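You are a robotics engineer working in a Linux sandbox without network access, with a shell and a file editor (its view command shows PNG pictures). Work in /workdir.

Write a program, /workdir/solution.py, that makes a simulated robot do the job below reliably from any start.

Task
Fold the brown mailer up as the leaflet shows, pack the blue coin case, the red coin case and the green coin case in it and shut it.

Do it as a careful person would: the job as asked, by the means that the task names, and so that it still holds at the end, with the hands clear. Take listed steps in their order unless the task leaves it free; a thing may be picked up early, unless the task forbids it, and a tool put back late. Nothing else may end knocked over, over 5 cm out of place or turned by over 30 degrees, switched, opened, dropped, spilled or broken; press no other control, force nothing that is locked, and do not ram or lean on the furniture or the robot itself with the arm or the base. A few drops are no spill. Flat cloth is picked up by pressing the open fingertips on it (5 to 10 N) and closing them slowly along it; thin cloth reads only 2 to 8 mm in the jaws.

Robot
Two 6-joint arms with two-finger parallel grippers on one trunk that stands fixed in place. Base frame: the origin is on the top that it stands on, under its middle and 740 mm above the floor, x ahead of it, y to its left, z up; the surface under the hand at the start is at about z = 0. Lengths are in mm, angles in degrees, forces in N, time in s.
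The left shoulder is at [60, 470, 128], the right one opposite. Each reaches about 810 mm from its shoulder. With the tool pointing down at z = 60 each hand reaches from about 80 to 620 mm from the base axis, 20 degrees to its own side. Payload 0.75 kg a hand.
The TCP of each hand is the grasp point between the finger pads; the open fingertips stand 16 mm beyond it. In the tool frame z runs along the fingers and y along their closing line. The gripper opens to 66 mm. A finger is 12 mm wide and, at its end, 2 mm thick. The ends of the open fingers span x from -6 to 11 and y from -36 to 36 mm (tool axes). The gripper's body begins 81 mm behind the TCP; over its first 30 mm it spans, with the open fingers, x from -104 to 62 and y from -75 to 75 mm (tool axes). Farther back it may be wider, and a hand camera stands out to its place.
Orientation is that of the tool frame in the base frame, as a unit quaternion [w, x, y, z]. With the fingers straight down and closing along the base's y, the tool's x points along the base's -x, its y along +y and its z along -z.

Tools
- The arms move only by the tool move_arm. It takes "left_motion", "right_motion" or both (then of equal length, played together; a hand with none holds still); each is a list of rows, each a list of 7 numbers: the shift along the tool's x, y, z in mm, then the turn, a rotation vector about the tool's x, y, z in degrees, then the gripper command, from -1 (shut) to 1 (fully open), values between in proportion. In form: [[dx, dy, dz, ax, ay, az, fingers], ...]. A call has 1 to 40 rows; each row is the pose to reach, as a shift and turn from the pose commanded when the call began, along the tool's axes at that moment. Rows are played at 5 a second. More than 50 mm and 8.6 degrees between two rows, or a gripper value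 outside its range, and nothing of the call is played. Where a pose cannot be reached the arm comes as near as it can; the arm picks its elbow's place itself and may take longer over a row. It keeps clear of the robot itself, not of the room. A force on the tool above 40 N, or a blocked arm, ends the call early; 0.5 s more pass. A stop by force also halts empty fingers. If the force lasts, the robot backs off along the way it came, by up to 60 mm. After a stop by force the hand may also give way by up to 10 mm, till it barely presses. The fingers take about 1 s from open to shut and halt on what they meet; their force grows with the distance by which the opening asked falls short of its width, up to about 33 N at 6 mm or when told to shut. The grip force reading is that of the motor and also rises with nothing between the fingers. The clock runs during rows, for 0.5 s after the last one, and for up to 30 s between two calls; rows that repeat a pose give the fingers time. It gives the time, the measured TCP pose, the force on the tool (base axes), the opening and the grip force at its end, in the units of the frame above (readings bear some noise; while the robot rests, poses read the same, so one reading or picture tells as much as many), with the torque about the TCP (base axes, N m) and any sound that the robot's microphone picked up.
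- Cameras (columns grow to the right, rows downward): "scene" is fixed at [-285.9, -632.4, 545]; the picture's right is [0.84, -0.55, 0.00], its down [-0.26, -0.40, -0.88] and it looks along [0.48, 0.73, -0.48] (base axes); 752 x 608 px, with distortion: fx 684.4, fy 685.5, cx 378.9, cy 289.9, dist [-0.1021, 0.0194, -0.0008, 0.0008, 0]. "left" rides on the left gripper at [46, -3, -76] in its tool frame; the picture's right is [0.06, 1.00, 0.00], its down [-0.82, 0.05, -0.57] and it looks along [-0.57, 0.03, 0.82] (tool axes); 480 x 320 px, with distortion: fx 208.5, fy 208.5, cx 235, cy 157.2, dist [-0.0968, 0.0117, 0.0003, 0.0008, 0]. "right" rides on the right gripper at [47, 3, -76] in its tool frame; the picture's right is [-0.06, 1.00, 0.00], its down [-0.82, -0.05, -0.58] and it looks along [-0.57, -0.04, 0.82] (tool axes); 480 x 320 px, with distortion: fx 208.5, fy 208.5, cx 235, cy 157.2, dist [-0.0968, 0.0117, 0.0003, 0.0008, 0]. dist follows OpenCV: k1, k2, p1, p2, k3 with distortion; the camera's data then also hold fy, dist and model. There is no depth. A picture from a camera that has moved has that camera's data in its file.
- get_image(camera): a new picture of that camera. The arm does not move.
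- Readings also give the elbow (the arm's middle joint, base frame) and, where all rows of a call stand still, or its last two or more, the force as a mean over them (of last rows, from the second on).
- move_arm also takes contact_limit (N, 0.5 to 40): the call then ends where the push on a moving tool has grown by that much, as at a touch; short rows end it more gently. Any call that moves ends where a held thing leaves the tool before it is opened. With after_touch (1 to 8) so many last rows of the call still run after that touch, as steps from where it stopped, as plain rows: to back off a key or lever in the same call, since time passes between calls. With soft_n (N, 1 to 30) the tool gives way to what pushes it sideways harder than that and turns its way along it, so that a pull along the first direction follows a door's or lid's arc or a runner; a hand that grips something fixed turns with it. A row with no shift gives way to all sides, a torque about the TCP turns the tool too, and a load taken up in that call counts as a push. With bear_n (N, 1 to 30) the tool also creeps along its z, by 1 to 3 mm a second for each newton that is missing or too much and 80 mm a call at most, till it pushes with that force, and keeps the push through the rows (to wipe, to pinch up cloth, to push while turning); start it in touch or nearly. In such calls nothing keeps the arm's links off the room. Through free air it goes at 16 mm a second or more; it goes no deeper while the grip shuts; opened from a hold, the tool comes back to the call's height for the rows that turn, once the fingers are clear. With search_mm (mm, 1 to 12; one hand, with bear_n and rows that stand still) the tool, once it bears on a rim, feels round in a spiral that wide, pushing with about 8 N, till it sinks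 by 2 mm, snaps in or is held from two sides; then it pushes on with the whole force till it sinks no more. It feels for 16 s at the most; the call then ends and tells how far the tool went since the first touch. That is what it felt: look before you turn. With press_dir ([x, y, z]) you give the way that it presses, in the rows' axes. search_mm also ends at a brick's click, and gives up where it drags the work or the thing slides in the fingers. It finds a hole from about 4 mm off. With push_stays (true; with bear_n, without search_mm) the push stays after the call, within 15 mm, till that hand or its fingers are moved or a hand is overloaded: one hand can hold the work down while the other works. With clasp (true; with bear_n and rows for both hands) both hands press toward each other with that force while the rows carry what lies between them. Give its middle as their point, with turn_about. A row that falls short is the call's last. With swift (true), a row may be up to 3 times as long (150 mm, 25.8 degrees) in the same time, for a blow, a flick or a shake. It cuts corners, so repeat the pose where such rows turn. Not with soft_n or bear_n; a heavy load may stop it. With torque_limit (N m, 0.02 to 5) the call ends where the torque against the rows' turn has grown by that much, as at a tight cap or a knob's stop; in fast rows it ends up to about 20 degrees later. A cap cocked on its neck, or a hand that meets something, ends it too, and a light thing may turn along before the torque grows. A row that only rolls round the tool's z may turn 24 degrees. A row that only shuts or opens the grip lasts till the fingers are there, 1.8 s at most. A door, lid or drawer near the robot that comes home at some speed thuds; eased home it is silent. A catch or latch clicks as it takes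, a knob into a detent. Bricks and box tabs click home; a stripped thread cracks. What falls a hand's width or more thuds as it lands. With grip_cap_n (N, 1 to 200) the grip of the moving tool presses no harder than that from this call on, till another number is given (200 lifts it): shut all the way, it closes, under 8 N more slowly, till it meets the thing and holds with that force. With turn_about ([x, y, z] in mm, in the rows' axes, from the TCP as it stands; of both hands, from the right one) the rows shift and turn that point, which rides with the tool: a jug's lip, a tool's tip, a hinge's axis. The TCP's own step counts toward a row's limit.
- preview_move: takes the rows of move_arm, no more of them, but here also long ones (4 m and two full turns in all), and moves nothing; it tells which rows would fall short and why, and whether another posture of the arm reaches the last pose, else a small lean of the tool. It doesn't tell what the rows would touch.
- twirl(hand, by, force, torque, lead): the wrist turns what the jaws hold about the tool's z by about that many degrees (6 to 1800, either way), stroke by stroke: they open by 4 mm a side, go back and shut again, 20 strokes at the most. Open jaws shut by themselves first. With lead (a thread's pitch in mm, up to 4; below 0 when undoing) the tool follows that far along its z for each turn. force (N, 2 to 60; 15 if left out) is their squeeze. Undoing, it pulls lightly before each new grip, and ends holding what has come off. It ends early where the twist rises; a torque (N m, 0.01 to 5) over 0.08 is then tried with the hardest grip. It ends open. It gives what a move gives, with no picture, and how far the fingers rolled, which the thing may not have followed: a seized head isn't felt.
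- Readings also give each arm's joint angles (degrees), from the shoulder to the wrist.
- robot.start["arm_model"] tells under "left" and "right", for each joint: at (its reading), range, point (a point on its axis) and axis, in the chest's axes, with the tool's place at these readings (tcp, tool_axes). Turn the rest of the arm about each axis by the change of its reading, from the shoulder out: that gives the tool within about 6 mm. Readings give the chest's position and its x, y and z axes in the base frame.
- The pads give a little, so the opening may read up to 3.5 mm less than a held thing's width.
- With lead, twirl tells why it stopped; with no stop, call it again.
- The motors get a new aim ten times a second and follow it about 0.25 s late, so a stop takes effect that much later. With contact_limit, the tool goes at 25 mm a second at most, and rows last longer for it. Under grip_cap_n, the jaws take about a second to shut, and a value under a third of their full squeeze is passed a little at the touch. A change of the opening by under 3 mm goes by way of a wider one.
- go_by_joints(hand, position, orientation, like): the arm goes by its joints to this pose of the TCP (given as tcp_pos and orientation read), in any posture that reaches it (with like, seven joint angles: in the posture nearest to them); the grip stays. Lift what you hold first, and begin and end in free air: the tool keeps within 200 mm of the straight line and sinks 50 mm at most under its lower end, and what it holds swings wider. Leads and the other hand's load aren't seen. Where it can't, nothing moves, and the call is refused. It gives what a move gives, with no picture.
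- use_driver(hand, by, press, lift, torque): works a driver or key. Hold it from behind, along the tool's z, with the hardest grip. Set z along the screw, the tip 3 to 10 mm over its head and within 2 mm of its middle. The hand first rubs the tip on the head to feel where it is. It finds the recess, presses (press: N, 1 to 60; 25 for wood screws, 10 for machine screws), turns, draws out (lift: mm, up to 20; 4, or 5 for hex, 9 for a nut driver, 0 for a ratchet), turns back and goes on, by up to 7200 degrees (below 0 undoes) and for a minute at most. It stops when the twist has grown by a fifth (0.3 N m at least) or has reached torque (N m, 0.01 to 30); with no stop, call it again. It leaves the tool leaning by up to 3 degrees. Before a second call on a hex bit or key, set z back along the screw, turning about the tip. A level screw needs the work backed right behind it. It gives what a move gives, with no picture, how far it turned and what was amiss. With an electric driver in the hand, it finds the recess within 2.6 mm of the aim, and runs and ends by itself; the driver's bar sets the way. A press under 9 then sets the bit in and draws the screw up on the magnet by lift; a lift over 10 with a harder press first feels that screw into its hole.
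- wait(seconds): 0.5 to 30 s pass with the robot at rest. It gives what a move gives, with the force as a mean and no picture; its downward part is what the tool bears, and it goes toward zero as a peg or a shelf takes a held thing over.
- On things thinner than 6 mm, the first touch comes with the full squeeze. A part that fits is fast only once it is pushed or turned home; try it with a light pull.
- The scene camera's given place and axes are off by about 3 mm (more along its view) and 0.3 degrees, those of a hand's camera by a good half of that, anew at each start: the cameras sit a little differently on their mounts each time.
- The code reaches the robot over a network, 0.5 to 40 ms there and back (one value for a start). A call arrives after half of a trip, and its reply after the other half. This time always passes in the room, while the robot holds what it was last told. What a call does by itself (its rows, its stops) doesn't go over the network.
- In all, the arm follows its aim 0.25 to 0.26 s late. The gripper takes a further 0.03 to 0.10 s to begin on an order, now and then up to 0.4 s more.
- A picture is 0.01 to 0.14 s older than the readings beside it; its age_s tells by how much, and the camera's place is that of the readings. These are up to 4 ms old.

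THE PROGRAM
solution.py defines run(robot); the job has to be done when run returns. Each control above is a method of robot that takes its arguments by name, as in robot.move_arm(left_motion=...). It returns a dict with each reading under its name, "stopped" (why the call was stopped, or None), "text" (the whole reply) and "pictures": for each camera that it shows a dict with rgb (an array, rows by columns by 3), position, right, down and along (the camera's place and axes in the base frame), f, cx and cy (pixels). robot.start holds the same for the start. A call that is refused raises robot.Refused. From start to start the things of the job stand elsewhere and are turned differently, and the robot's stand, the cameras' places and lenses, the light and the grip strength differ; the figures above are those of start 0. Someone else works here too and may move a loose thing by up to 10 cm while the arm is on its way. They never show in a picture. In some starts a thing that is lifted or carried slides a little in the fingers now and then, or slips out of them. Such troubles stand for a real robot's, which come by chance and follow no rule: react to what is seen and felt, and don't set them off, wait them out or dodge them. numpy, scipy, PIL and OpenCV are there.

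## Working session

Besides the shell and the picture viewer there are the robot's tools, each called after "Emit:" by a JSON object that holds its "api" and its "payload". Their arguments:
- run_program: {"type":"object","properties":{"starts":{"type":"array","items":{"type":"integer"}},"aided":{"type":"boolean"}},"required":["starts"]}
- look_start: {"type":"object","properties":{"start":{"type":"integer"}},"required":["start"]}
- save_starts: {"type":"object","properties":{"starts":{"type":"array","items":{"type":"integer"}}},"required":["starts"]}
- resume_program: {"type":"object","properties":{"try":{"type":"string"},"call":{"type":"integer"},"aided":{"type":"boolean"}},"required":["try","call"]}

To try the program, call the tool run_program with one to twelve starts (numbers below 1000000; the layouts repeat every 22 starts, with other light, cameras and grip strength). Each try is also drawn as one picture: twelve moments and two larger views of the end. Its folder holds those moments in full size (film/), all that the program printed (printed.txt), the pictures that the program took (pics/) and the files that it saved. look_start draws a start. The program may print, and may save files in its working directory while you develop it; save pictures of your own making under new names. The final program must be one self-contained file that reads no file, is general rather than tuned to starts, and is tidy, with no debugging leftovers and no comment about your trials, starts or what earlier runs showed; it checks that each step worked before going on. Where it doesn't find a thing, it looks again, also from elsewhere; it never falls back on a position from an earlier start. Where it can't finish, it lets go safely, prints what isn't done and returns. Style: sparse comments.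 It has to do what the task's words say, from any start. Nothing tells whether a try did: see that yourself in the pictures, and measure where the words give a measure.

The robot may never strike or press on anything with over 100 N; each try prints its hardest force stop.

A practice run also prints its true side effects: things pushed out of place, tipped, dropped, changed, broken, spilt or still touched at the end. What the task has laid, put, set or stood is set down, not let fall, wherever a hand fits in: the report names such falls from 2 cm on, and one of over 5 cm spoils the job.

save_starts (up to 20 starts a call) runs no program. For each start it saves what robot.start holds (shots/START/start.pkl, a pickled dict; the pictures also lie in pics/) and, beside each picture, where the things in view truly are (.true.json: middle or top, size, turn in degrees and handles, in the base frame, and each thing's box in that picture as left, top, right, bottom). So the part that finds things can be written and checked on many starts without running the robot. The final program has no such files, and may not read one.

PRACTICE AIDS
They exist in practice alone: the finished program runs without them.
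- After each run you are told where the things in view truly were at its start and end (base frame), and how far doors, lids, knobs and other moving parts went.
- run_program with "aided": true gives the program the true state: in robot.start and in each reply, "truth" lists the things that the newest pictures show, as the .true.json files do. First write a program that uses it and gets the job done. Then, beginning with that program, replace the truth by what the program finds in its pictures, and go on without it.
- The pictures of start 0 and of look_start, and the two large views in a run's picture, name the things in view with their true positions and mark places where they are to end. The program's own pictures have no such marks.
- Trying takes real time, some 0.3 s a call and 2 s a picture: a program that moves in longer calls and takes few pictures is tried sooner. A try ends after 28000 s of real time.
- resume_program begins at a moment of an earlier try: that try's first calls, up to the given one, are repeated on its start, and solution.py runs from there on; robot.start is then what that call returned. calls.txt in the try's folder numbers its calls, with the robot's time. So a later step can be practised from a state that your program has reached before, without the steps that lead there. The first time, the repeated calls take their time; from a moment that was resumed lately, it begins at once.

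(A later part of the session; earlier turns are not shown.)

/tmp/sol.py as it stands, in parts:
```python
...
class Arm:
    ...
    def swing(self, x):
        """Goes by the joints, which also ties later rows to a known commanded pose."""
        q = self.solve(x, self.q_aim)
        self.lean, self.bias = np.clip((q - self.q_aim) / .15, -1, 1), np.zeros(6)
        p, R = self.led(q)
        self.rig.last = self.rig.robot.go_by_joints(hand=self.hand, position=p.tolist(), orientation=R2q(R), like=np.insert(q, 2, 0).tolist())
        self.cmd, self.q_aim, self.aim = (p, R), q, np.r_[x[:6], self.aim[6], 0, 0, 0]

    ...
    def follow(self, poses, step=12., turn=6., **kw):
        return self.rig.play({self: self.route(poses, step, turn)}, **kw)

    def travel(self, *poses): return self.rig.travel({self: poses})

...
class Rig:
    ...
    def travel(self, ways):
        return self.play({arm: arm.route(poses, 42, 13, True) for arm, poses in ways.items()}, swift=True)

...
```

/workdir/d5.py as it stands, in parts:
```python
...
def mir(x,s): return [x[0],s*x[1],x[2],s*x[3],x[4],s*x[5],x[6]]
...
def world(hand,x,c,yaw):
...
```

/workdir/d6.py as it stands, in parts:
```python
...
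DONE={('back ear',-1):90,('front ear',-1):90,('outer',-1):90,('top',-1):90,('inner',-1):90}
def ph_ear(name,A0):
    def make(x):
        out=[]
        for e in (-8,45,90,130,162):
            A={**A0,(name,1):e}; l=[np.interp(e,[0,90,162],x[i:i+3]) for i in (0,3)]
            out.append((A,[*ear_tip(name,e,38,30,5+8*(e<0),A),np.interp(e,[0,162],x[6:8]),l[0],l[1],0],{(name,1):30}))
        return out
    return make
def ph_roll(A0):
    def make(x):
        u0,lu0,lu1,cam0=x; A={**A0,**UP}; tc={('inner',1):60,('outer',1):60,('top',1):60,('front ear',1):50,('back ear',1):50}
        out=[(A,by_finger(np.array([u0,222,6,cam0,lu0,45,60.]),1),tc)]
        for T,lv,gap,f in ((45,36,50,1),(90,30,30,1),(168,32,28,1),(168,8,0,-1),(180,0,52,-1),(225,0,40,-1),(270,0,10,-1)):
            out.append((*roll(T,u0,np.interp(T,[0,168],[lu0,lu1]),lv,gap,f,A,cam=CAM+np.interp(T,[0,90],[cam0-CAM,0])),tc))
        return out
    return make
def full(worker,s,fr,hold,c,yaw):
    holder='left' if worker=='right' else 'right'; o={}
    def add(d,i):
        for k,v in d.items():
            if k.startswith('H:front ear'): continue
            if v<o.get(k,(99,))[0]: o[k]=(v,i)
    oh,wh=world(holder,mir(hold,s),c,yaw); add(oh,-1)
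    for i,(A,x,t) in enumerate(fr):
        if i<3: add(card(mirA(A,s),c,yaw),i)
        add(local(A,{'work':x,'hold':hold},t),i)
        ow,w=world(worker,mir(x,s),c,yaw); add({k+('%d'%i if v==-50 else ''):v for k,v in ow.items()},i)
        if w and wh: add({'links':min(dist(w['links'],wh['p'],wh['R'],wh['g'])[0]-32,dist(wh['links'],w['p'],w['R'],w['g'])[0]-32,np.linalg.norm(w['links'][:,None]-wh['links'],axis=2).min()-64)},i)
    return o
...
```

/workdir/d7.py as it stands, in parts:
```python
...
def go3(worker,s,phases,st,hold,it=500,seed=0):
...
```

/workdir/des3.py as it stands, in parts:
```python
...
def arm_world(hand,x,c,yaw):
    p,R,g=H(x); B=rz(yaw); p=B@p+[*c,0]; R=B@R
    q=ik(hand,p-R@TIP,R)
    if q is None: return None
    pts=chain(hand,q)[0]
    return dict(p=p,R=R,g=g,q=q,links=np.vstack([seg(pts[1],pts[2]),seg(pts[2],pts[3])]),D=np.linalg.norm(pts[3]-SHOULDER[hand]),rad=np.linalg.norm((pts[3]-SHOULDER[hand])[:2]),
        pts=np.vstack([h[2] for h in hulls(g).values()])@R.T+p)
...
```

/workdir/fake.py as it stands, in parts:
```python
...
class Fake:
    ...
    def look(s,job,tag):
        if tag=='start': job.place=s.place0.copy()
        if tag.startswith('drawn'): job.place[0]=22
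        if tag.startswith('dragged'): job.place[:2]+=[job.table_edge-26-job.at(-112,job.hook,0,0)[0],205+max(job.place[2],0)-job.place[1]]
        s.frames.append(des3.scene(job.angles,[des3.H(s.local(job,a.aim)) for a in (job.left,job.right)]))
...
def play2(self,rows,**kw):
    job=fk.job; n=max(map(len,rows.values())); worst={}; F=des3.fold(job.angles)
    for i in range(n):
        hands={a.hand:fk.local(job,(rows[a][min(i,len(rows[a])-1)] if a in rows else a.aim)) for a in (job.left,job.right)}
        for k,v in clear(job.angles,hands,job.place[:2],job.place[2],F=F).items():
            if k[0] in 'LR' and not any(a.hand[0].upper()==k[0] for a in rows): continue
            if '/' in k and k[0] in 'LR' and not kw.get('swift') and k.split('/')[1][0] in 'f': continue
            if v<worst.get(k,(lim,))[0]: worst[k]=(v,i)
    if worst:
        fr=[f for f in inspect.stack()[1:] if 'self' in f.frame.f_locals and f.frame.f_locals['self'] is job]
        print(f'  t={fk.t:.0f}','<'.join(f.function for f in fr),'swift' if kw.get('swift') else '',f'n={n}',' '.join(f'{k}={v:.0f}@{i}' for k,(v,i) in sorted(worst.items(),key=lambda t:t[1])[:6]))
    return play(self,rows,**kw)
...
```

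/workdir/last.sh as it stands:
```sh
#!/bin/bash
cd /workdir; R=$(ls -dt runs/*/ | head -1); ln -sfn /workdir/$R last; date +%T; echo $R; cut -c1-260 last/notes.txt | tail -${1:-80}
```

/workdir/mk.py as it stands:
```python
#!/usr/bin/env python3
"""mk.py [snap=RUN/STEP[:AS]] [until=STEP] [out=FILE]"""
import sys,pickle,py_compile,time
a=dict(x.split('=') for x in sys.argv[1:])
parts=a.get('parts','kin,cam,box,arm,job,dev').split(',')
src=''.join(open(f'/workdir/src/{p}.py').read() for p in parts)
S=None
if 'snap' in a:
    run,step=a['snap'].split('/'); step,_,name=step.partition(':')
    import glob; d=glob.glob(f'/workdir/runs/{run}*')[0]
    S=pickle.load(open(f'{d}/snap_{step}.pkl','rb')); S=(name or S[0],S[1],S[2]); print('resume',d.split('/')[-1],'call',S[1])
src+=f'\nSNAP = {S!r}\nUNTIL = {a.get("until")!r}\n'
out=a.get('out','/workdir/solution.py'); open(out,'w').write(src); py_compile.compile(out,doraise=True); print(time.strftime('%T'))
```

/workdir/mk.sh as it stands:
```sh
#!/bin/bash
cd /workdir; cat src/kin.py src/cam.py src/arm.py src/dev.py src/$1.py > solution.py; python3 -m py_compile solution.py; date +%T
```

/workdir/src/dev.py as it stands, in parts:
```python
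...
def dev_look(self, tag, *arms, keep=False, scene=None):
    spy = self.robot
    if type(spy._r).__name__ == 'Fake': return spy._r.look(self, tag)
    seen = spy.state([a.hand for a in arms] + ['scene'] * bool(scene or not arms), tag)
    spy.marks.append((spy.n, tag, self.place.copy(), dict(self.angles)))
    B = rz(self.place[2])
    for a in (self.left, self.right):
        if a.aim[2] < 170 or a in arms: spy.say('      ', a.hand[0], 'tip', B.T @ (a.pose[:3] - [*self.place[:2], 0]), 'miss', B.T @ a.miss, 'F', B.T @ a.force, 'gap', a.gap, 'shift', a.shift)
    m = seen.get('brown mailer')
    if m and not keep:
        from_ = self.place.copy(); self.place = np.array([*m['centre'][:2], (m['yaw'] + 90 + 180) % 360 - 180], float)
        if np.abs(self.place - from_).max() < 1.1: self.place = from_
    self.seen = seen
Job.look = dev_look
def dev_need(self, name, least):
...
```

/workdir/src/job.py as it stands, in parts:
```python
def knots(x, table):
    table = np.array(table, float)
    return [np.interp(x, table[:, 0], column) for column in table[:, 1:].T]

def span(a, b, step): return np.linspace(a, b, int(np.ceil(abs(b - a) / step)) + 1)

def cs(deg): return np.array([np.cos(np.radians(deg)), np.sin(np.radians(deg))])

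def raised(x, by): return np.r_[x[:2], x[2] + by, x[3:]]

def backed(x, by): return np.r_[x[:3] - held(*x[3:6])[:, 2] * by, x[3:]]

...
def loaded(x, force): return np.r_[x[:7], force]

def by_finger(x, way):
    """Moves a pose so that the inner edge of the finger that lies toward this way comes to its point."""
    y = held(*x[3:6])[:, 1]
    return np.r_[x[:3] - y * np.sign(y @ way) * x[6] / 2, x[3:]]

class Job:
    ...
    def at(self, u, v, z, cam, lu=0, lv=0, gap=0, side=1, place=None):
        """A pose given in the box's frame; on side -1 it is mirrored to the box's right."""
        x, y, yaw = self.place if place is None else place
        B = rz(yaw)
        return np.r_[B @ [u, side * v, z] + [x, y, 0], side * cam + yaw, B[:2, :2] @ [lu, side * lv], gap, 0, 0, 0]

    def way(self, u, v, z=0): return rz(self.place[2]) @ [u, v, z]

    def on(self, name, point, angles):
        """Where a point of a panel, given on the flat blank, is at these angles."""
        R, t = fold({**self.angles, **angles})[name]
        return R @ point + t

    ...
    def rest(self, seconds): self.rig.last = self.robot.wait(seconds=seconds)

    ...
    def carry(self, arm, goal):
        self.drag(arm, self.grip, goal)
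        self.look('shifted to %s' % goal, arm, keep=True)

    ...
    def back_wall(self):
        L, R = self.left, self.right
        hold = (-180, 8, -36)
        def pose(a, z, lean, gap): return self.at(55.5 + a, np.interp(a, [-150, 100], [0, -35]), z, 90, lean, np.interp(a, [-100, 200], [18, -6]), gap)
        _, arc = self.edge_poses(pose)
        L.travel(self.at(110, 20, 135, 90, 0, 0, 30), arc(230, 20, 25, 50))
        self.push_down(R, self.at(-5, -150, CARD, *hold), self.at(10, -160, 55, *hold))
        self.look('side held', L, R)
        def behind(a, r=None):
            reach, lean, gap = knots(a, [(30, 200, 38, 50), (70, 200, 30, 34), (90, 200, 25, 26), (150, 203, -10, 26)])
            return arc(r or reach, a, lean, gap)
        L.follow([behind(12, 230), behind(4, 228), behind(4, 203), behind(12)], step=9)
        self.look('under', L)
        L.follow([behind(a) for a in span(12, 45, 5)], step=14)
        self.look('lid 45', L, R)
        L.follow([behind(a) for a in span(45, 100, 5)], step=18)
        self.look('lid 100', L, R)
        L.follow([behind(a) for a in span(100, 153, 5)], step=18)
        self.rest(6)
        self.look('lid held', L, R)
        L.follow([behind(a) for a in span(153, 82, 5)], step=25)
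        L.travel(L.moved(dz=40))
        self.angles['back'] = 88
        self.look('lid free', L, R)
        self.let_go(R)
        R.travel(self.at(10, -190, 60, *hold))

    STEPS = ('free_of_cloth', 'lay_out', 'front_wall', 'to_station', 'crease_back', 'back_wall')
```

```bash
cd /workdir && python3 - <<'E'
s=open('src/job.py').read()
s=s.replace("""    STEPS = ('free_of_cloth', 'lay_out', 'front_wall', 'to_station', 'crease_back', 'back_wall')
""","""    def take_front(self, arm, side, v, lean, goal):
        \"\"\"Pinches the front wall away from the side that is to be folded, brings the box to its goal and holds it down.\"\"\"
        self.grip = (-57.5, -side * v, 30, side * 90, -4, -side * lean, 0)
        pose = self.at(*self.grip[:6], 34)
        arm.travel(raised(pose, 50))
        arm.follow([pose], step=14)
        arm.follow([self.at(*self.grip)] * 2)
        self.angles['front'] = 86
        self.look('pinched', arm, keep=True)
        self.carry(arm, np.array(goal, float))
        arm.follow([loaded(arm.aim, [0, 0, -10])])

    def ear(self, arm, name, side):
        back = name == 'back ear'
        leans = [(0, -12, 0, 52), (90, -6, -22, 41), (162, 2, -36, 12)] if back else [(0, -8, -5, 40), (90, -10, -7, 40), (162, -12, 12, 42)]
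        def pose(angle, r=38, off=5):
            tip = self.on((name, 1), [84 if back else -84, 89.8 + r, -off], {(name, 1): angle})
            return self.at(*tip, *knots(angle, leans), 0, side)
        arm.travel(pose(-8, 85, 13))
        self.look('before ' + name, arm)
        arm.follow([pose(-8, 38, 13)] + [pose(a) for a in span(0, 90, 10)], step=12)
        self.look(name + ' 90', arm, keep=True)
        arm.follow([pose(a) for a in span(90, 162, 10)], step=10)
        self.rest(3)
        self.look(name + ' held', arm, keep=True)
        arm.follow([pose(a) for a in span(162, 75, 10)], step=12)
        arm.travel(pose(60, 85))
        self.look(name + ' free', arm)

    def side_wall(self, arm, holder, side, u, lean, skew):
        out = self.way(0, side)
        def pose(turn, lv, gap, finger=1, r=38):
            angles = {('outer', 1): min(turn, 90), ('top', 1): max(turn - 90, 0) / 2, ('inner', 1): max(turn - 90, 0) / 2}
            cam, lu = knots(turn, [(0, skew, -5), (90, 0, .6 * lean), (168, 0, lean)])
            return by_finger(self.at(*self.on(('inner', 1), [u, 158.2 + r, 0], angles), cam, lu, lv, gap, side), finger * out)
        def behind(turn): return pose(turn, *knots(turn, [(4, 45, 60), (45, 36, 50), (90, 30, 30), (168, 32, 28)]))
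        def astride(turn):
            inner = (pose(turn, 0, 0)[:3] - self.at(0, 0, 0, 0)[:3]) @ out
            return pose(turn, 0, min(97 - inner, 56), -1)
        arm.travel(raised(pose(0, 45, 60, r=70), 45))
        self.look('before flap', arm)
        holder.follow([raised(self.at(*self.grip), 32)], step=10)
        arm.follow([raised(pose(0, 45, 60, r=70), 8)], step=12)
        self.look('lifted', arm, holder, keep=True)
        arm.follow([raised(pose(0, 45, 60), 8)], step=10)
        holder.follow([loaded(self.at(*self.grip), [0, 0, -10])], step=10)
        self.look('hooked', arm, keep=True)
        arm.follow([behind(t) for t in span(6, 90, 6)], step=12)
        self.look('flap up', arm, holder, keep=True)
        arm.follow([behind(t) for t in span(90, 168, 10)], step=8)
        self.look('rolled', arm, keep=True)
        arm.follow([pose(168, 28, 0), pose(168, 0, 0), astride(170)], step=8)
        self.look('astride', arm, keep=True)
        arm.follow([astride(t) for t in span(170, 225, 8)], step=7)
        self.look('half down', arm, keep=True)
        arm.follow([astride(t) for t in span(225, 270, 8)], step=6)
        self.look('down', arm, keep=True)
        arm.follow([self.at(u, 89.9, 21, 0, lean, 0, 0, side)] * 3)
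        self.look('squeezed', arm, keep=True)
        arm.follow([self.at(u, 89.9, 21, 0, lean, 0, 30, side)])
        self.look('opened', arm, keep=True)
        arm.travel(backed(arm.aim, 65))
        self.look('side free', arm, holder)

    def right_hold(self):
        L, R = self.left, self.right
        self.look('begin', R, scene=True)
        R.travel(raised(R.aim, 40), np.array([280, -20, 110, -150, 10, -32, 0, 0, 0, 0]))
        R.swing(self.at(40, 230, 110, -12, 0, 45, 0, -1, place=(149, 194, 38)))
        L.travel(self.at(-10, 50, 250, 90, 0, 0, 34), self.at(-70, 60, 170, 90, -10, 10, 34))
        L.swing(self.at(-62, 60, 130, -90, -6, 25, 34))
        self.take_front(L, -1, 56, 29, (149, 194, 38))

    def right_ears(self):
        R = self.right
        self.ear(R, 'back ear', -1)
        self.ear(R, 'front ear', -1)

    def right_wall(self):
        self.side_wall(self.right, self.left, -1, -4, -22, 25)

    STEPS = ('free_of_cloth', 'lay_out', 'front_wall', 'to_station', 'crease_back', 'back_wall', 'right_hold', 'right_ears', 'right_wall')
""")
s=s.replace("        self.angles['back'] = 88\n","        self.angles.update(back=80, lid=8)\n")
open('src/job.py','w').write(s)
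s=open('src/dev.py').read()
s=s.replace("    self.seen = seen\n","""    if not keep:
        for k, n in (('back', 'back wall'), ('lid', 'lid')):
            if n in seen and k in self.angles: self.angles[k] = seen[n]['now']
    self.seen = seen
""")
open('src/dev.py','w').write(s)
E
python3 fake.py start=7 lim=14 2>&1 | tail -42 | cut -c1-220
```

```text
  t=39 hold<front_wall  n=1 R:table=13@0
  t=40 hold<front_wall  n=1 R:table=14@0
  t=40 front_wall  n=11 L:table=4@5
  t=76 release_front<crease_back swift n=4 L:front/f-1=10@0
  t=117 drag<carry<take_front<right_hold  n=10 L:lid/rail=-5@9 L:wingL/rail=1@9 L:front/g1=5@4 L:tuck/rail=6@8 L:front earL/g1=6@2
  t=125 ear<right_ears  n=6 R:lim=-2@0
ERROR
== free_of_cloth 0 0.0
== lay_out 18 24.999999999999996
== front_wall 25 32.099999999999994
== to_station 36 54.900000000000006
== crease_back 42 63.300000000000004
== back_wall 55 77.2
== right_hold 68 105.8
== right_ears 77 120.69999999999999
Traceback (most recent call last):
  File "<string>", line 720, in run
  File "<string>", line 643, in right_ears
  File "<string>", line 590, in ear
  File "<string>", line 256, in follow
  File "/workdir/fake.py", line 56, in play2
    return play(self,rows,**kw)
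  File "<string>", line 321, in play
  File "<string>", line 246, in commands
  File "<string>", line 215, in solve
Stuck: the right arm cannot reach [221. 138.  36.  43.   3. -43.]
```

```bash
cd /workdir && cat > /tmp/t.py <<'E'
from d6 import *
for x in ([-2,-22,-36,52,41,9,-15,3],[0,-22,-36,52,41,12,-12,2]):
  for A,h,t in ph_ear('back ear',BASE)(x):
    w=arm_world('right',mir(h,-1),(149,194),38); print(np.round(h),w['q'].round(),round(w['D']))
for A,h,t in ph_ear('front ear',BASE)([-5,-6,14,44,47,54,-7,-14]):
    w=arm_world('right',mir(h,-1),(149,194),38); print(np.round(h),w['q'].round(),round(w['D']))
for A,h,t in ph_roll(BASE)([-4,-5,-22,25]):
    w=arm_world('right',mir(h,-1),(149,194),38); print(np.round(h),w['q'].round(),round(w['D']))
E
PYTHONPATH=. python3 /tmp/t.py
```

```text
Traceback (most recent call last):
  File "/tmp/t.py", line 1, in <module>
    from d6 import *
  File "/workdir/d6.py", line 1, in <module>
    from d5 import *
  File "/workdir/d5.py", line 1, in <module>
    from d4 import *
  File "/workdir/d4.py", line 1, in <module>
    from des3 import *
  File "/workdir/des3.py", line 1, in <module>
    from geo import *
  File "/workdir/geo.py", line 1, in <module>
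    import numpy as np, cv2
ModuleNotFoundError: No module named 'cv2'
```

```bash
cd /workdir && cp /tmp/t.py t1.py && python3 t1.py
```

```text
[ 79. 125.  27. -15.  -2.  52.   0.] [ 55.  58.  47.  55.  65. 162.] 576
[ 37. 121.  33. -10. -12.  46.   0.] [ 60.  42.  75.  57.  46. 157.] 514
[ 22.  96.  35.  -5. -22.  41.   0.] [ 67.  36.  84.  54.  29. 162.] 488
[ 27.  70.  34.  -1. -30.  23.   0.] [  76.   39.   75.   -1.   29. -142.] 515
[ 42.  56.  32.   3. -36.   9.   0.] [  82.   47.   60.  -26.   43. -118.] 552
[ 79. 125.  27. -12.   0.  52.   0.] [ 55.  60.  43.  54.  68. 168.] 582
[ 37. 121.  33.  -8. -11.  46.   0.] [ 60.  42.  74.  56.  47. 160.] 517
[ 22.  96.  35.  -4. -22.  41.   0.] [ 67.  36.  84.  54.  29. 163.] 488
[ 27.  70.  34.  -1. -30.  25.   0.] [  76.   38.   76.    3.   27. -145.] 512
[ 42.  56.  32.   2. -36.  12.   0.] [  81.   45.   63.  -24.   39. -120.] 545
[-77. 125.  29.  -7.  -5.  44.   0.] [ 65.  27. 100.  60.  42. 156.] 432
[-35. 121.  31.  -9.  -6.  46.   0.] [ 63.  33.  90.  58.  46. 157.] 468
[-20.  96.  33. -11.  -6.  47.   0.] [ 64.  37.  84.  59.  46. 157.] 489
[-24.  70.  32. -13.   5.  51.   0.] [ 64.  45.  72.  59.  59. 163.] 524
[-40.  56.  31. -14.  14.  54.   0.] [ 64.  49.  66.  62.  67. 165.] 538
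[  8. 203.  26.  25.  -5.  45.  60.] [  52.   36.   85.   55.   55. -173.] 484
[  0. 148.  88.  12. -10.  36.  50.] [  62.   30.   79.   37.   52. -162.] 502
[ -5.  82. 112.   0. -14.  30.  30.] [  72.   32.   69.   21.   52. -156.] 532
[ -5.  40.  81.   0. -22.  32.  28.] [  77.   35.   73.   18.   36. -152.] 520
[ -4.  52.  74.   0. -22.   8.   0.] [  83.   44.   51.  -11.   63. -132.] 569
[ -4.  76.  66.   0. -22.   0.  52.] [  83.   45.   50.  -16.   69. -131.] 571
[ -4.  79.  36.   0. -22.   0.  40.] [  83.   46.   55.  -17.   64. -130.] 563
[ -4.  90.  21.   0. -22.   0.  10.] [  82.   45.   60.  -17.   60. -129.] 553
```

```bash
cd /workdir && python3 - <<'E'
s=open('d6.py').read()
s=s.replace("    oh,wh=world(holder,mir(hold,s),c,yaw); add(oh,-1)\n","    oh,wh=world(holder,mir(hold,s),c,yaw); add(oh,-1); Q=[]\n")
s=s.replace("        if w and wh: add(","        if w: Q.append(w['q'])\n        if w and wh: add(")
s=s.replace("    return o\ndef go(","""    if Q:
        Q=np.unwrap(np.array(Q),axis=0,period=360); m=min(175-np.abs(Q[:,5]+k).max() for k in (0,)); m=max(175-np.abs(Q[:,5]+k).max() for k in (-360,0,360))
        add({'roll':m*1.5,'pitch':Q[:,4].min()*1.2},0)
    return o
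def go(""")
open('d6.py','w').write(s)
E
cat > d8.py <<'E'
from d7 import *
def PP(A0,rl,cb,cf): return [(ph_ear('back ear',A0),[5,-22,-35,52,42,15,*cb],[8]*6+[15,15]),(ph_ear('front ear',{**A0,('back ear',1):92}),[-8,-9,6,38,35,35,*cf],[8]*6+[15,15]),(ph_roll(A0),rl,[8,8,8,12])]
if sys.argv[1]=='R':
    for cb,cf in (((45,10),(45,45)),((90,60),(70,70)),((-70,-90),(-30,-30))): go3('right',-1,PP(BASE,[-4,-10,-22,35],cb,cf),(149,194,38),(54,28),it=400)
else:
    go3('left',1,PP({**BASE,**DONE},[-12,-8,-7,2],(-4,0),(-8,-10)),(82,178,60),(42,18),it=300)
    for cb,cf in (((45,10),(45,45)),): go3('right',-1,PP(BASE,[-4,-10,-22,25],cb,cf),(110,210,20),(54,28),it=400)
    for cb,cf in (((-10,0),(-10,-10)),): go3('right',-1,PP(BASE,[-4,-20,-22,0],cb,cf),(130,160,65),(54,28),it=400)
E
time (python3 d8.py R > /tmp/a.txt & python3 d8.py L > /tmp/b.txt; wait); cat /tmp/a.txt /tmp/b.txt
```

```text
right station [161. 194.  38.  58.  26.] [0.4 0.4 0.2]
   [ -8. -24. -36.  52.  39.   6.  61.   2.] W:back/f-1=16@4 W:lid/cam=20@4 W:wingL/cam=20@4 roll=21@0 W:wingL/rail=21@1 W:front earL/rail=22@4 W:front/rail=22@4 W:front earL/f-1=23@3
   [-12. -19.   5.  38.  37.  32.  66.  81.] W:front/f-1=12@4 W:wingL/rail=16@4 W:front earL/f-1=21@4 W:lid/rail=23@4 W:back earL/g1=23@4 W:back earL/f-1=26@2 W:tuck/rail=27@4 W:back earL/f1=27@3
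   [ -8.  -4. -17.  44.] W:front/f-1=18@7 W:front/g-1=21@6 R:reach=22@5 W:front earL/f1=23@7 W:table=24@0 R:tray=25@0 roll=27@0 W:outerL/f-1=29@7
right station [141. 191.  42.  60.  39.] [0.8 0.4 0.2]
   [ -8. -27. -36.  56.  31.   4.  70.  92.] W:front/rail=13@4 W:lid/rail=13@4 W:front earL/rail=13@4 W:wingL/rail=14@4 hands/cam=16@4 W:back/f-1=19@4 W:tuck/rail=20@4 W:table=24@0
   [ -1. -16.   6.  40.  39.  40.  70.  82.] W:front/f-1=11@4 W:wingL/rail=16@3 W:front earL/f-1=21@4 W:lid/rail=23@4 W:back earL/g1=23@4 W:back earL/f-1=25@2 W:tuck/rail=25@4 W:back earL/f1=28@3
   [ -8.  -2. -17.  39.] W:front/f-1=18@7 W:front/g-1=21@6 W:front earL/f1=23@7 roll=23@0 W:table=25@0 R:reach=25@5 R:tray=25@0 W:outerL/f-1=29@7
right station [143. 188.  41.  60.  28.] [0.9 0.4 0.2]
   [ -5. -22. -35.  46.  39.   5. -82. -90.] W:lid/rail=11@4 W:wingL/rail=12@4 W:wingL/cam=12@0 W:front/rail=13@4 W:front earL/rail=13@4 W:table=18@0 W:back/f-1=19@4 W:tuck/rail=20@4
   [ -9. -10.  14.  37.  37.  51. -29. -23.] W:front/f1=12@4 W:wingL/cam=19@4 W:front earL/f1=21@4 W:back earL/f-1=21@3 roll=24@0 W:back/cam=26@4 W:table=26@4 card/tray=27@0
   [ -8.  -1. -17.  41.] W:front/f-1=18@7 W:front/g-1=21@6 W:front earL/f1=23@7 roll=23@0 R:tray=24@0 W:table=25@0 card/tray=27@0 R:reach=28@5
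left station [ 78. 178.  60.  42.  16.] [0.7 0.4 0.5]
   [  5. -22. -36.  53.  38.  14.  -6.   1.] hands/cam=14@4 W:back/f-1=16@4 W:front earL/big=17@4 H:outerR/g-1=17@0 W:wingL/cam=17@4 H:innerR/f-1=18@0 H:topR/f-1=18@0 W:front earL/rail=19@3
   [ -8.  -8.  10.  40.  36.  33.  15. -10.] W:front/f-1=13@4 H:outerR/g-1=17@0 H:innerR/f-1=18@0 H:topR/f-1=18@0 W:wingL/cam=21@4 W:front earL/f1=21@4 W:back earL/f-1=26@2 W:lid/cam=28@3
   [-12.  -5.  -6.   6.] hands/cam=12@6 hands/rail=15@5 H:outerR/g-1=17@0 H:innerR/f-1=18@0 H:topR/f-1=18@0 W:front/g-1=20@7 W:wingL/cam=23@7 W:lid/cam=23@7
right station [152. 193.  39.  47.  36.] [0.4 0.4 0.2]
   [ -6. -27. -35.  58.  30.   3.  62.   1.] W:back/f-1=16@4 W:lid/cam=18@4 W:wingL/cam=19@4 W:wingL/rail=19@1 W:front earL/f-1=22@3 W:table=23@0 W:front/rail=25@4 W:front earL/rail=25@4
   [ -7. -18.   3.  39.  34.  29.  46.  80.] W:front/f-1=11@4 W:wingL/rail=14@3 W:front earL/f-1=20@3 W:back earL/g1=24@4 W:lid/rail=24@4 W:back earL/f-1=25@2 W:back earL/f1=26@3 card/tray=28@0
   [ -8.  -3. -18.  39.] W:front/f-1=17@7 W:front/g-1=20@6 R:tray=22@0 W:front earL/f1=23@7 W:table=24@0 R:reach=25@5 roll=26@0 card/tray=28@0
right station [102. 177.  55.  60.  15.] [4161.1    0.4    1.3]
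   [  2. -29. -32.  52.  25.  25. -10. -26.] R:reach0=-50@0 W:wingL/cam=11@4 W:lid/cam=13@4 W:front earL/big=14@4 W:back/f-1=15@4 W:front/rail=18@4 W:wingL/rail=18@0 roll=19@0
   [ -9. -18.   8.  31.  34.  51. -20. -16.] W:front/f1=9@4 W:front earL/f1=19@4 W:back earL/f-1=24@2 roll=25@0 R:tray=26@2 W:wingL/cam=28@3 W:table=29@4 W:front/f-1=29@0
   [  2.  -8. -12.  30.] roll=6@0 R:lim=8@0 R:reach=13@5 W:innerL/g-1=14@7 W:topL/g-1=15@7 W:outerL/g-1=15@7 W:wingL/cam=18@7 W:lid/cam=18@7
real	1m3.026s
user	2m1.859s
sys	0m1.132s
```

```bash
cd /workdir && python3 - <<'E'
s=open('src/job.py').read()
s=s.replace("[(0, -12, 0, 52), (90, -6, -22, 41), (162, 2, -36, 12)] if back else [(0, -8, -5, 40), (90, -10, -7, 40), (162, -12, 12, 42)]","[(0, 60, -7, 53), (90, 28, -25, 37), (162, 2, -36, 7)] if back else [(0, 55, -10, 38), (90, 65, -18, 36), (162, 75, 4, 32)]")
s=s.replace("self.side_wall(self.right, self.left, -1, -4, -22, 25)","self.side_wall(self.right, self.left, -1, -8, -18, 38)")
s=s.replace("self.at(40, 230, 110, -12, 0, 45, 0, -1, place=(149, 194, 38))","self.at(60, 230, 110, 60, -5, 48, 0, -1, place=(152, 193, 39))").replace("self.take_front(L, -1, 56, 29, (149, 194, 38))","self.take_front(L, -1, 54, 29, (152, 193, 39))")
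open('src/job.py','w').write(s)
s=open('fake.py').read()
s=s.replace("    for i in range(n):\n","    for i in range(n if not any(f.function=='drag' for f in inspect.stack()) else 0):\n")
open('fake.py','w').write(s)
E
python3 fake.py start=7 lim=14 2>&1 | tail -42 | cut -c1-220
```

```text
  t=39 hold<front_wall  n=1 R:table=13@0
  t=40 hold<front_wall  n=1 R:table=14@0
  t=40 front_wall  n=11 L:table=4@5
  t=76 release_front<crease_back swift n=4 L:front/f-1=10@0
  t=134 ear<right_ears swift n=4 R:front earR/f-1=12@1
  t=138 ear<right_ears  n=5 R:front earR/g1=10@3
  t=143 ear<right_ears  n=6 R:front earR/g1=10@0
  t=144 ear<right_ears swift n=4 R:front earR/f1=8@0
  t=158 side_wall<right_wall  n=10 R:reach=7@6
  t=162 side_wall<right_wall  n=4 R:front/g-1=12@2 R:front earR/g-1=13@2
== free_of_cloth 0 0.0
== lay_out 18 24.999999999999996
== front_wall 25 32.099999999999994
== to_station 36 54.900000000000006
== crease_back 42 63.300000000000004
== back_wall 55 77.2
== right_hold 68 105.8
== right_ears 77 120.69999999999999
== right_wall 89 145.7
== end 102 166.00000000000003
```

```bash
cd /workdir && sed -i "s/if n in seen and k in self.angles: self.angles\[k\]/if n in seen and 'back' in self.angles: self.angles[k]/" src/dev.py && ./mk.py snap=036_start7/end:right_hold
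```

```text
resume 036_start7 call 111
00:52:05
```

Emit:
{"api": "resume_program", "payload": {"try": "036_start7", "call": 111, "aided": true}}

```text
start 7: the program ran to its end; ended at 183 s after 58 calls; force stops 0; side effects: sale mailer front is still touched; sale mailer right roll is still touched; sale mailer right inner is still touched; picture: runs/037_start7/film.png
truly, at the start (base frame, mm): brown mailer middle [127.0, 150.0, 2.0], turned -85.0 degrees; blue coin case middle [214.0, -195.0, 12.0], turned 118.0 degrees; brown mailer inside top [131.0, 151.0, 3.0], turned -85.0 degrees; red coin case middle [137.0, -232.0, 12.0], turned 110.0 degrees; green coin case middle [60.0, -268.0, 12.0], turned 121.0 degrees; brown mailer right lid wing middle [305.0, 63.0, 2.0], turned to -0.0 degrees (shut 90.0, open 0.0); brown mailer right back ear middle [221.0, 44.0, 2.0], turned to -0.0 degrees (shut 90.0, open 0.0); brown tray middle [460.0, -230.0, 15.0], turned -90.0 degrees; brown mailer right wall top middle [142.0, -4.0, 2.0], turned to -0.0 degrees (shut 90.0, open 0.0); brown mailer right outer wall middle [139.0, 28.0, 2.0], turned to 0.0 degrees (shut 90.0, open 0.0); brown mailer right inner wall middle [145.0, -35.0, 2.0], turned to -0.0 degrees (shut 90.0, open 0.0); brown mailer lid middle [294.0, 166.0, 2.0], turned to 0.4 degrees (shut 90.0, open 0.0); brown mailer back wall middle [212.0, 158.0, 2.0], turned to 0.2 degrees (shut 90.0, open 0.0); red cloth middle [432.0, 130.0, 10.0], its own corners [[385.0, 322.0, 1.0], [374.0, -63.0, 1.0], [503.0, -63.0, 1.0], [478.0, 325.0, 2.0]], 41% lying open; brown mailer tuck flap middle [373.0, 173.0, 3.0], turned to 0.1 degrees (shut 90.0, open 0.0); grey goods tray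 middle [137.0, -232.0, 6.0], turned 115.0 degrees
truly, at the end (base frame, mm): brown mailer middle [162.0, 203.0, 2.0], turned -49.0 degrees; blue coin case middle [214.0, -195.0, 12.0], turned 118.0 degrees; brown mailer inside top [165.0, 205.0, 3.0], turned -49.0 degrees; red coin case middle [137.0, -232.0, 12.0], turned 110.0 degrees; green coin case middle [60.0, -268.0, 12.0], turned 121.0 degrees; brown mailer right wall top middle [224.0, 133.0, 62.0], turned to 40.9 degrees (shut 90.0, open 0.0); brown mailer right inner wall middle [206.0, 153.0, 51.0], turned to 79.9 degrees (shut 90.0, open 0.0); brown mailer left front ear middle [41.0, 248.0, 29.0], turned to -6.2 degrees (shut 90.0, open 0.0); brown mailer right outer wall middle [224.0, 132.0, 31.0], turned to 88.1 degrees (shut 90.0, open 0.0); brown mailer front wall middle [118.0, 164.0, 30.0], turned to 84.7 degrees (shut 90.0, open 0.0); brown mailer left outer wall middle [81.0, 295.0, 2.0], turned to 0.3 degrees (shut 90.0, open 0.0); brown mailer left wall top middle [60.0, 319.0, 2.0], turned to -0.0 degrees (shut 90.0, open 0.0); brown mailer right lid wing middle [303.0, 189.0, 106.0], turned to 0.2 degrees (shut 90.0, open 0.0); brown mailer back wall middle [213.0, 248.0, 28.0], turned to 64.5 degrees (shut 90.0, open 0.0); brown mailer left back ear middle [137.0, 333.0, 26.0], turned to -1.0 degrees (shut 90.0, open 0.0); brown mailer left inner wall middle [39.0, 343.0, 2.0], turned to -0.0 degrees (shut 90.0, open 0.0)
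truly, parts that move: brown mailer right lid wing turns from 90 (shut) to 0 (open) degrees: -0 at the start, -0 to 0.3 on the way, 0.2 at the end; brown mailer right back ear turns from 90 (shut) to 0 (open) degrees: -0 at the start, -4.7 to 144.5 on the way, 89.5 at the end; brown mailer right wall top turns from 90 (shut) to 0 (open) degrees: -0 at the start, -0 to 57.9 on the way, 40.9 at the end; brown mailer right outer wall turns from 90 (shut) to 0 (open) degrees: 0 at the start, -2.4 to 90.7 on the way, 88.1 at the end; brown mailer right inner wall turns from 90 (shut) to 0 (open) degrees: -0 at the start, -0 to 97.7 on the way, 79.9 at the end; brown mailer lid turns from 90 (shut) to 0 (open) degrees: 0.4 at the start, -0.1 to 22.2 on the way, 8.9 at the end; brown mailer back wall turns from 90 (shut) to 0 (open) degrees: 0.2 at the start, 0 to 92.6 on the way, 64.5 at the end; brown mailer tuck flap turns from 90 (shut) to 0 (open) degrees: 0.1 at the start, 0.1 to 2.9 on the way, 1.5 at the end
ERROR
```

```bash
cd /workdir && ./last.sh 100
```

```text
01:00:26
runs/037_start7/
== right_hold 111 118.4
[113] begin t=118.4 [57.0, 187.0, 2.0] -69.0 0 back=78.4 front=83.4 lid=9.1 Rback ear=-1.1 Rfront ear=-6.2 tuck=1.5
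       r tip [   9.5 -188.6   58.2] miss [-0.5  1.4 -1.8] F [ 6.   7.1 -1.5] gap 0.0 shift [ 2.   0.  -7.1]
[121] pinched t=131.7 [63.0, 190.0, 2.0] -69.0 0 back=77.4 front=84.8 Lback ear=-1.1 Lfront ear=-6.2 lid=9.0 Rfront ear=-6.2
       l tip [-56.5  54.6  29.2] miss [ 1.   0.6 -0.8] F [ 0.8 -0.5  5.7] gap 1.8 shift [ 0.   0.  -3.1]
       r tip [ 220.3 -228.5  110.7] miss [1.4 0.1 0.7] F [-5.9 -2.9 -0.2] gap 0.1 shift [ 2.   0.  -7.1]
[123] shifted to [152. 193.  39.] t=134.2 [155.0, 196.0, 2.0] -50.0 0 back=77.1 front=85.3 Lback ear=-1.1 Lfront ear=-6.2
       l tip [-58.7  54.3  28.6] miss [-1.2  0.3 -1.4] F [5.  4.9 3.8] gap 1.8 shift [ 0.   0.  -3.1]
       r tip [  61.3 -230.3  110.4] miss [ 1.3 -0.3  0.4] F [-5.6 -0.7  0.3] gap 0.1 shift [ 2.   0.  -7.1]
== right_ears 124 135.0
[126] before back ear t=136.6 [156.0, 195.0, 2.0] -50.0 0 front=85.3 Lback ear=-1.1 Lfront ear=-6.2 Rback ear=-1.1
       l tip [-58.7  53.8  28.5] miss [-1.2 -0.2 -1.5] F [1.2 3.8 4.9] gap 1.8 shift [ 0.   0.  -3.1]
       r tip [  87.  -171.4   24.3] miss [0.1 0.5 0.2] F [-12.7  -3.4   1.5] gap 0.1 shift [ 2.   0.  -7.1]
[128] back ear 90 t=139.7 [156.0, 195.0, 2.0] -51.0 0 back=79.8 front=85.3 Lfront ear=-6.2 Rback ear=86.9 Rfront ear=-6.2
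       l tip [-62.5  55.5  28.7] miss [-1.6 -0.6 -1.3] F [0.4 0.7 5.7] gap 1.8 shift [ 0.   0.  -3.1]
       r tip [ 25.  -98.   36.6] miss [ 1.  -1.7 -0.4] F [10.1  4.7 -3.1] gap 0.1 shift [ 2.   0.  -7.1]
[131] back ear held t=145.6 [156.0, 195.0, 2.0] -50.0 0 back=63.6 front=85.1 Lfront ear=-6.2 lid=8.9 Rback ear=144.3 Rfront ear=-6.2
       l tip [-62.4  55.3  28.7] miss [-1.5 -0.7 -1.3] F [0.4 3.  6.5] gap 1.8 shift [ 0.   0.  -3.1]
       r tip [ 43.9 -56.   34.6] miss [ 0.2 -0.3  1.6] F [-6.6 -7.3  0.6] gap 0.1 shift [ 2.   0.  -7.1]
[134] back ear free t=149.4 [156.0, 196.0, 2.0] -50.0 0 front=85.1 Lback ear=-1.1 Lfront ear=-6.2 Rback ear=82.3 Rfront ear=-6.2
       l tip [-62.3  55.2  28.6] miss [-1.4 -0.8 -1.4] F [0.4 3.3 6.2] gap 1.8 shift [ 0.   0.  -3.1]
       r tip [  -7.5 -138.1   43. ] miss [ 0.2 -0.2 -0.5] F [ 9.   4.1 -3. ] gap 0.1 shift [ 2.   0.  -7.1]
[136] before front ear t=151.1 [156.0, 195.0, 2.0] -50.0 0 back=63.5 front=85.1 Lback ear=-1.1 Lfront ear=-6.2 Rfront ear=-6.2
       l tip [-62.3  55.2  28.6] miss [-1.4 -0.8 -1.4] F [0.3 1.8 6.3] gap 1.8 shift [ 0.   0.  -3.1]
       r tip [ -86.  -173.3   27.1] miss [-2.4 -1.4 -1. ] F [ 7.9  4.2 -3.2] gap 0.1 shift [ 2.   0.  -7.1]
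[138] front ear 90 t=154.0 [156.0, 196.0, 2.0] -50.0 0 front=85.1 Lback ear=-1.1 Lfront ear=-6.2 Rback ear=82.3 Rfront ear=83.3
       l tip [-62.2  55.   28.6] miss [-1.3 -1.  -1.4] F [-1.1  1.8  5.3] gap 1.8 shift [ 0.   0.  -3.1]
       r tip [-18.7 -99.   33.5] miss [ 0.9 -2.7  0.9] F [-7.6 -6.6  1.3] gap 0.1 shift [ 2.   0.  -7.1]
[141] front ear held t=159.0 [156.0, 195.0, 2.0] -50.0 0 back=63.5 front=85.1 Lback ear=-1.1 Lfront ear=-6.2 Rback ear=82.3 Rfront ear=160.8
       l tip [-62.3  55.1  28.6] miss [-1.4 -1.  -1.4] F [-0.7  2.   5.4] gap 1.8 shift [ 0.   0.  -3.1]
       r tip [-36.8 -59.8  31.5] miss [ 2.8 -4.1  0.3] F [-7.4 -6.5  0.3] gap 0.1 shift [ 2.   0.  -7.1]
[144] front ear free t=162.1 [156.0, 195.0, 2.0] -50.0 0 front=85.1 Lback ear=-1.0 Lfront ear=-6.2 Rback ear=82.3 Rfront ear=92.1
       l tip [-62.3  54.9  28.6] miss [-1.4 -1.1 -1.4] F [-0.9  1.6  6.1] gap 1.8 shift [ 0.   0.  -3.1]
       r tip [  12.1 -137.7   34.5] miss [-0.6  0.2 -0.3] F [-10.3  -2.9   0.8] gap 0.1 shift [ 2.   0.  -7.1]
== right_wall 144 162.1
[146] before flap t=163.8 [156.0, 195.0, 2.0] -50.0 0 back=63.5 front=85.1 Lback ear=-1.0 Lfront ear=-6.2 Rback ear=82.3
       l tip [-62.3  54.9  28.6] miss [-1.4 -1.1 -1.4] F [-0.2  2.   5.8] gap 1.8 shift [ 0.   0.  -3.1]
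       r tip [   8.8 -211.2   63.3] miss [-0.9  0.9  0.1] F [-10.   -0.7   0.5] gap 59.9 shift [ 2.   0.  -7.1]
[150] lifted t=166.5 [158.0, 196.0, 19.0] -49.0 17 front=68.0 Lback ear=-1.0 Lfront ear=-6.2 Rback ear=82.2 Rfront ear=92.1
       l tip [-58.4  53.3  62.4] miss [-0.9 -0.7  0.4] F [-0.3 -0.1 -5.5] gap 1.8 shift [ 0.   0.  -3.1]
       r tip [   8.4 -211.8   24.9] miss [-1.2  0.2 -1.2] F [1.  0.7 2.8] gap 59.9 shift [ 2.   0.  -7.1]
[153] hooked t=169.2 [160.0, 202.0, 2.0] -49.0 0 front=85.2 Lback ear=-1.0 Lfront ear=-6.2 Rback ear=82.2 Rfront ear=92.1 Rinner=6.2 Router=6.5 Rtop=6.6
       l tip [-55.2  57.1  28.4] miss [ 2.3  3.1 -1.6] F [-0.6  6.3 12.4] gap 1.8 shift [ 0.   0.  -3.1]
       r tip [  12.5 -185.6   25.7] miss [ 2.9 -5.5 -0.4] F [-9.  -7.1  1. ] gap 60.7 shift [ 2.   0.  -7.1]
[156] flap up t=172.4 [161.0, 202.0, 2.0] -49.0 0 front=85.0 Lback ear=-1.0 Lfront ear=-6.2 Rback ear=85.2 Rfront ear=92.1 Rinner=6.5 Router=81.3 Rtop=7.3
       l tip [-55.1  56.1  28.6] miss [ 2.4  2.1 -1.4] F [-1.   4.6 11.2] gap 1.8 shift [ 0.   0.  -3.1]
       r tip [ -7.2 -82.5 113.3] miss [ 1.5 -0.6  1.6] F [-11.3  -7.1  -1.5] gap 30.1 shift [ 2.   0.  -7.1]
[158] rolled t=174.3 [161.0, 202.0, 2.0] -49.0 0 back=64.5 front=85.0 Lfront ear=-6.2 Rback ear=97.1 Rfront ear=94.0 Rinner=13.7 Router=90.7 Rtop=49.5
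       l tip [-55.   56.1  28.5] miss [ 2.5  2.1 -1.5] F [-1.8  3.5 10.3] gap 1.8 shift [ 0.   0.  -3.1]
       r tip [ -7.3 -41.8  88.3] miss [ 1.9 -1.5  6.9] F [3.5 0.2 5. ] gap 28.9 shift [ 2.   0.  -7.1]
[160] astride t=176.9 [161.0, 202.0, 2.0] -49.0 0 front=85.0 Lback ear=-1.0 Lfront ear=-6.2 Rback ear=88.5 Rfront ear=92.1 Rinner=12.0 Router=85.7 Rtop=57.9
       l tip [-55.   55.9  28.5] miss [ 2.5  1.9 -1.5] F [-0.6  4.1 11.5] gap 1.8 shift [ 0.   0.  -3.1]
       r tip [ -7.2 -74.4  79.4] miss [ 0.8 -0.1  6.7] F [13.3 12.6  4.3] gap 45.1 shift [ 2.   0.  -7.1]
[162] half down t=178.6 [162.0, 202.0, 2.0] -49.0 0 back=64.6 front=84.9 Lfront ear=-6.2 Rback ear=87.3 Rfront ear=92.1 Rinner=49.5 Router=85.5 Rtop=55.4
       l tip [-54.9  55.7  28.5] miss [ 2.6  1.7 -1.5] F [ 0.4  3.9 12.4] gap 1.8 shift [ 0.   0.  -3.1]
       r tip [ -7.4 -72.8  56.5] miss [ 0.6  5.2 20.4] F [ 7.7 11.7  9.1] gap 38.6 shift [ 2.   0.  -7.1]
[164] down t=180.1 [162.0, 202.0, 2.0] -49.0 0 front=84.9 Lback ear=-1.0 Lfront ear=-6.2 Rback ear=88.9 Rfront ear=92.1 Rinner=79.1 Router=87.6 Rtop=43.3
       l tip [-54.8  55.7  28.5] miss [ 2.7  1.7 -1.5] F [ 0.2  4.6 12.1] gap 1.8 shift [ 0.   0.  -3.1]
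       r tip [ -7.2 -81.8  56.8] miss [ 0.8  9.2 35.5] F [ 4.2  9.1 14.8] gap 15.2 shift [ 2.   0.  -7.1]
[166] squeezed t=181.4 [162.0, 203.0, 2.0] -49.0 0 back=64.4 front=84.7 Lfront ear=-6.2 Rback ear=91.5 Rfront ear=92.1 Rinner=97.7 Router=89.7 Rtop=32.1
       l tip [-54.6  55.6  28.3] miss [ 2.9  1.6 -1.7] F [ 0.7  4.  12.4] gap 1.8 shift [ 0.   0.  -3.1]
       r tip [ -6.  -81.1  56.8] miss [ 2.   8.8 35.8] F [-16.7  -8.6  13.6] gap 12.0 shift [ 2.   0.  -7.1]
   # 167 right hand out of reach, approached as far as the arm can: row 1 (row 1: the arm can't take that pose from this posture; short by 0.0 mm and 3.0 degrees)
Traceback (most recent call last):
  File "solution.py", line 720, in run
    getattr(job, s)()
    ~~~~~~~~~~~~~~~^^
  File "solution.py", line 647, in right_wall
    self.side_wall(self.right, self.left, -1, -8, -18, 38)
    ~~~~~~~~~~~~~~^^^^^^^^^^^^^^^^^^^^^^^^^^^^^^^^^^^^^^^^
  File "solution.py", line 627, in side_wall
    arm.follow([self.at(u, 89.9, 21, 0, lean, 0, 30, side)])
    ~~~~~~~~~~^^^^^^^^^^^^^^^^^^^^^^^^^^^^^^^^^^^^^^^^^^^^^^
  File "solution.py", line 256, in follow
    return self.rig.play({self: self.route(poses, step, turn)}, **kw)
           ~~~~~~~~~~~~~^^^^^^^^^^^^^^^^^^^^^^^^^^^^^^^^^^^^^^^^^^^^^
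  File "solution.py", line 335, in play
    raise Stuck(str(self.last['stopped'] or 'out of reach'))
<run_path>.Stuck: out of reach

[169] error t=183.5 [162.0, 203.0, 2.0] -49.0 0 back=64.5 front=84.7 Lfront ear=-6.2 Rback ear=89.5 Rfront ear=92.1 Rinner=79.9 Router=88.1 Rtop=40.9
       l tip [-54.6  55.5  28.3] miss [ 2.9  1.5 -1.7] F [ 1.3  3.6 11.8] gap 1.8 shift [ 0.   0.  -3.1]
       r tip [ -5.8 -80.9  57.4] miss [0. 0. 0.] F [3.6 2.1 2.2] gap 16.1 shift [ 2.   0.  -7.1]
```

```bash
cd /workdir && python3 - <<'E'
s=open('src/job.py').read()
a=s.index("    def side_wall("); b=s.index("    def right_hold(")
s=s[:a]+'''    def side_wall(self, arm, holder, side, u, lean, skew):
        def pose(turn, lv, gap, finger=1, r=38, force=0.):
            angles = dict(zip([('outer', 1), ('top', 1), ('inner', 1)],
                              knots(turn, [(0, 0, 0, 0), (90, 90, 0, 0), (160, 90, 55, 15), (200, 90, 80, 30), (270, 90, 90, 90)])))
            cam, lu = knots(turn, [(0, skew, -5), (90, 0, .6 * lean), (168, 0, lean)])
            x = by_finger(self.at(*self.on(('inner', 1), [u, 158.2 + r, 0], angles), cam, lu, lv, gap, side), finger * self.way(0, side))
            c, s = cs(turn)
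            return loaded(x, force * self.way(0, -side * s * (finger > 0), c))
        def behind(turn):
            lv, gap, force = knots(turn, [(4, 45, 60, 0), (45, 36, 50, 1), (90, 30, 30, 1.5), (110, 30, 30, 2.5), (168, 32, 28, 3)])
            return pose(turn, lv, gap, force=force)
        def astride(turn):
            inner = (pose(turn, 0, 0)[:3] - self.at(0, 0, 0, 0)[:3]) @ self.way(0, side)
            return pose(turn, 0, np.interp(turn, [185, 215, 245], [110, 102, 97]) - inner, -1, force=3)
        arm.travel(raised(pose(0, 45, 60, r=70), 45))
        self.look('before flap', arm)
        down = holder.aim.copy()
        holder.follow([loaded(raised(down, 32), [0, 0, 0])], step=10)
        arm.follow([raised(pose(0, 45, 60, r=70), 8)], step=12)
        self.look('lifted', arm, keep=True)
        arm.follow([raised(pose(0, 45, 60), 8)], step=10)
        holder.follow([down], step=10)
        self.look('hooked', arm)
        arm.follow([behind(t) for t in span(6, 90, 6)], step=12)
        self.look('flap up', arm, holder)
        arm.follow([behind(t) for t in span(90, 168, 10)], step=8)
        self.look('rolled', arm, keep=True)
        arm.follow([pose(168, 28, 0, force=3), pose(168, 0, 0, force=3), astride(170), astride(170)], step=8)
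        self.look('astride', arm, keep=True)
        arm.follow([astride(t) for t in span(170, 225, 8)], step=7)
        self.look('half down', arm, keep=True)
        arm.follow([astride(t) for t in span(225, 270, 8)], step=6)
        self.look('down', arm, keep=True)
        arm.follow([self.at(u, 89.9, 21, 0, lean, 0, 0, side)] * 3)
        self.look('squeezed', arm, keep=True)
        arm.follow([loaded(arm.aim, [0, 0, -10])])
        self.look('pressed', arm, keep=True)
        arm.follow([self.at(u, 89.9, 21, 0, lean, 0, 0, side), self.at(u, 89.9, 21, 0, lean, 0, 30, side)])
        self.look('opened', arm, keep=True)
        arm.travel(backed(arm.aim, 65))
        self.look('side free', arm, holder)

'''+s[b:]
open('src/job.py','w').write(s)
E
./mk.py snap=037/right_wall
```

```text
resume 037_start7 call 144
01:06:06
```

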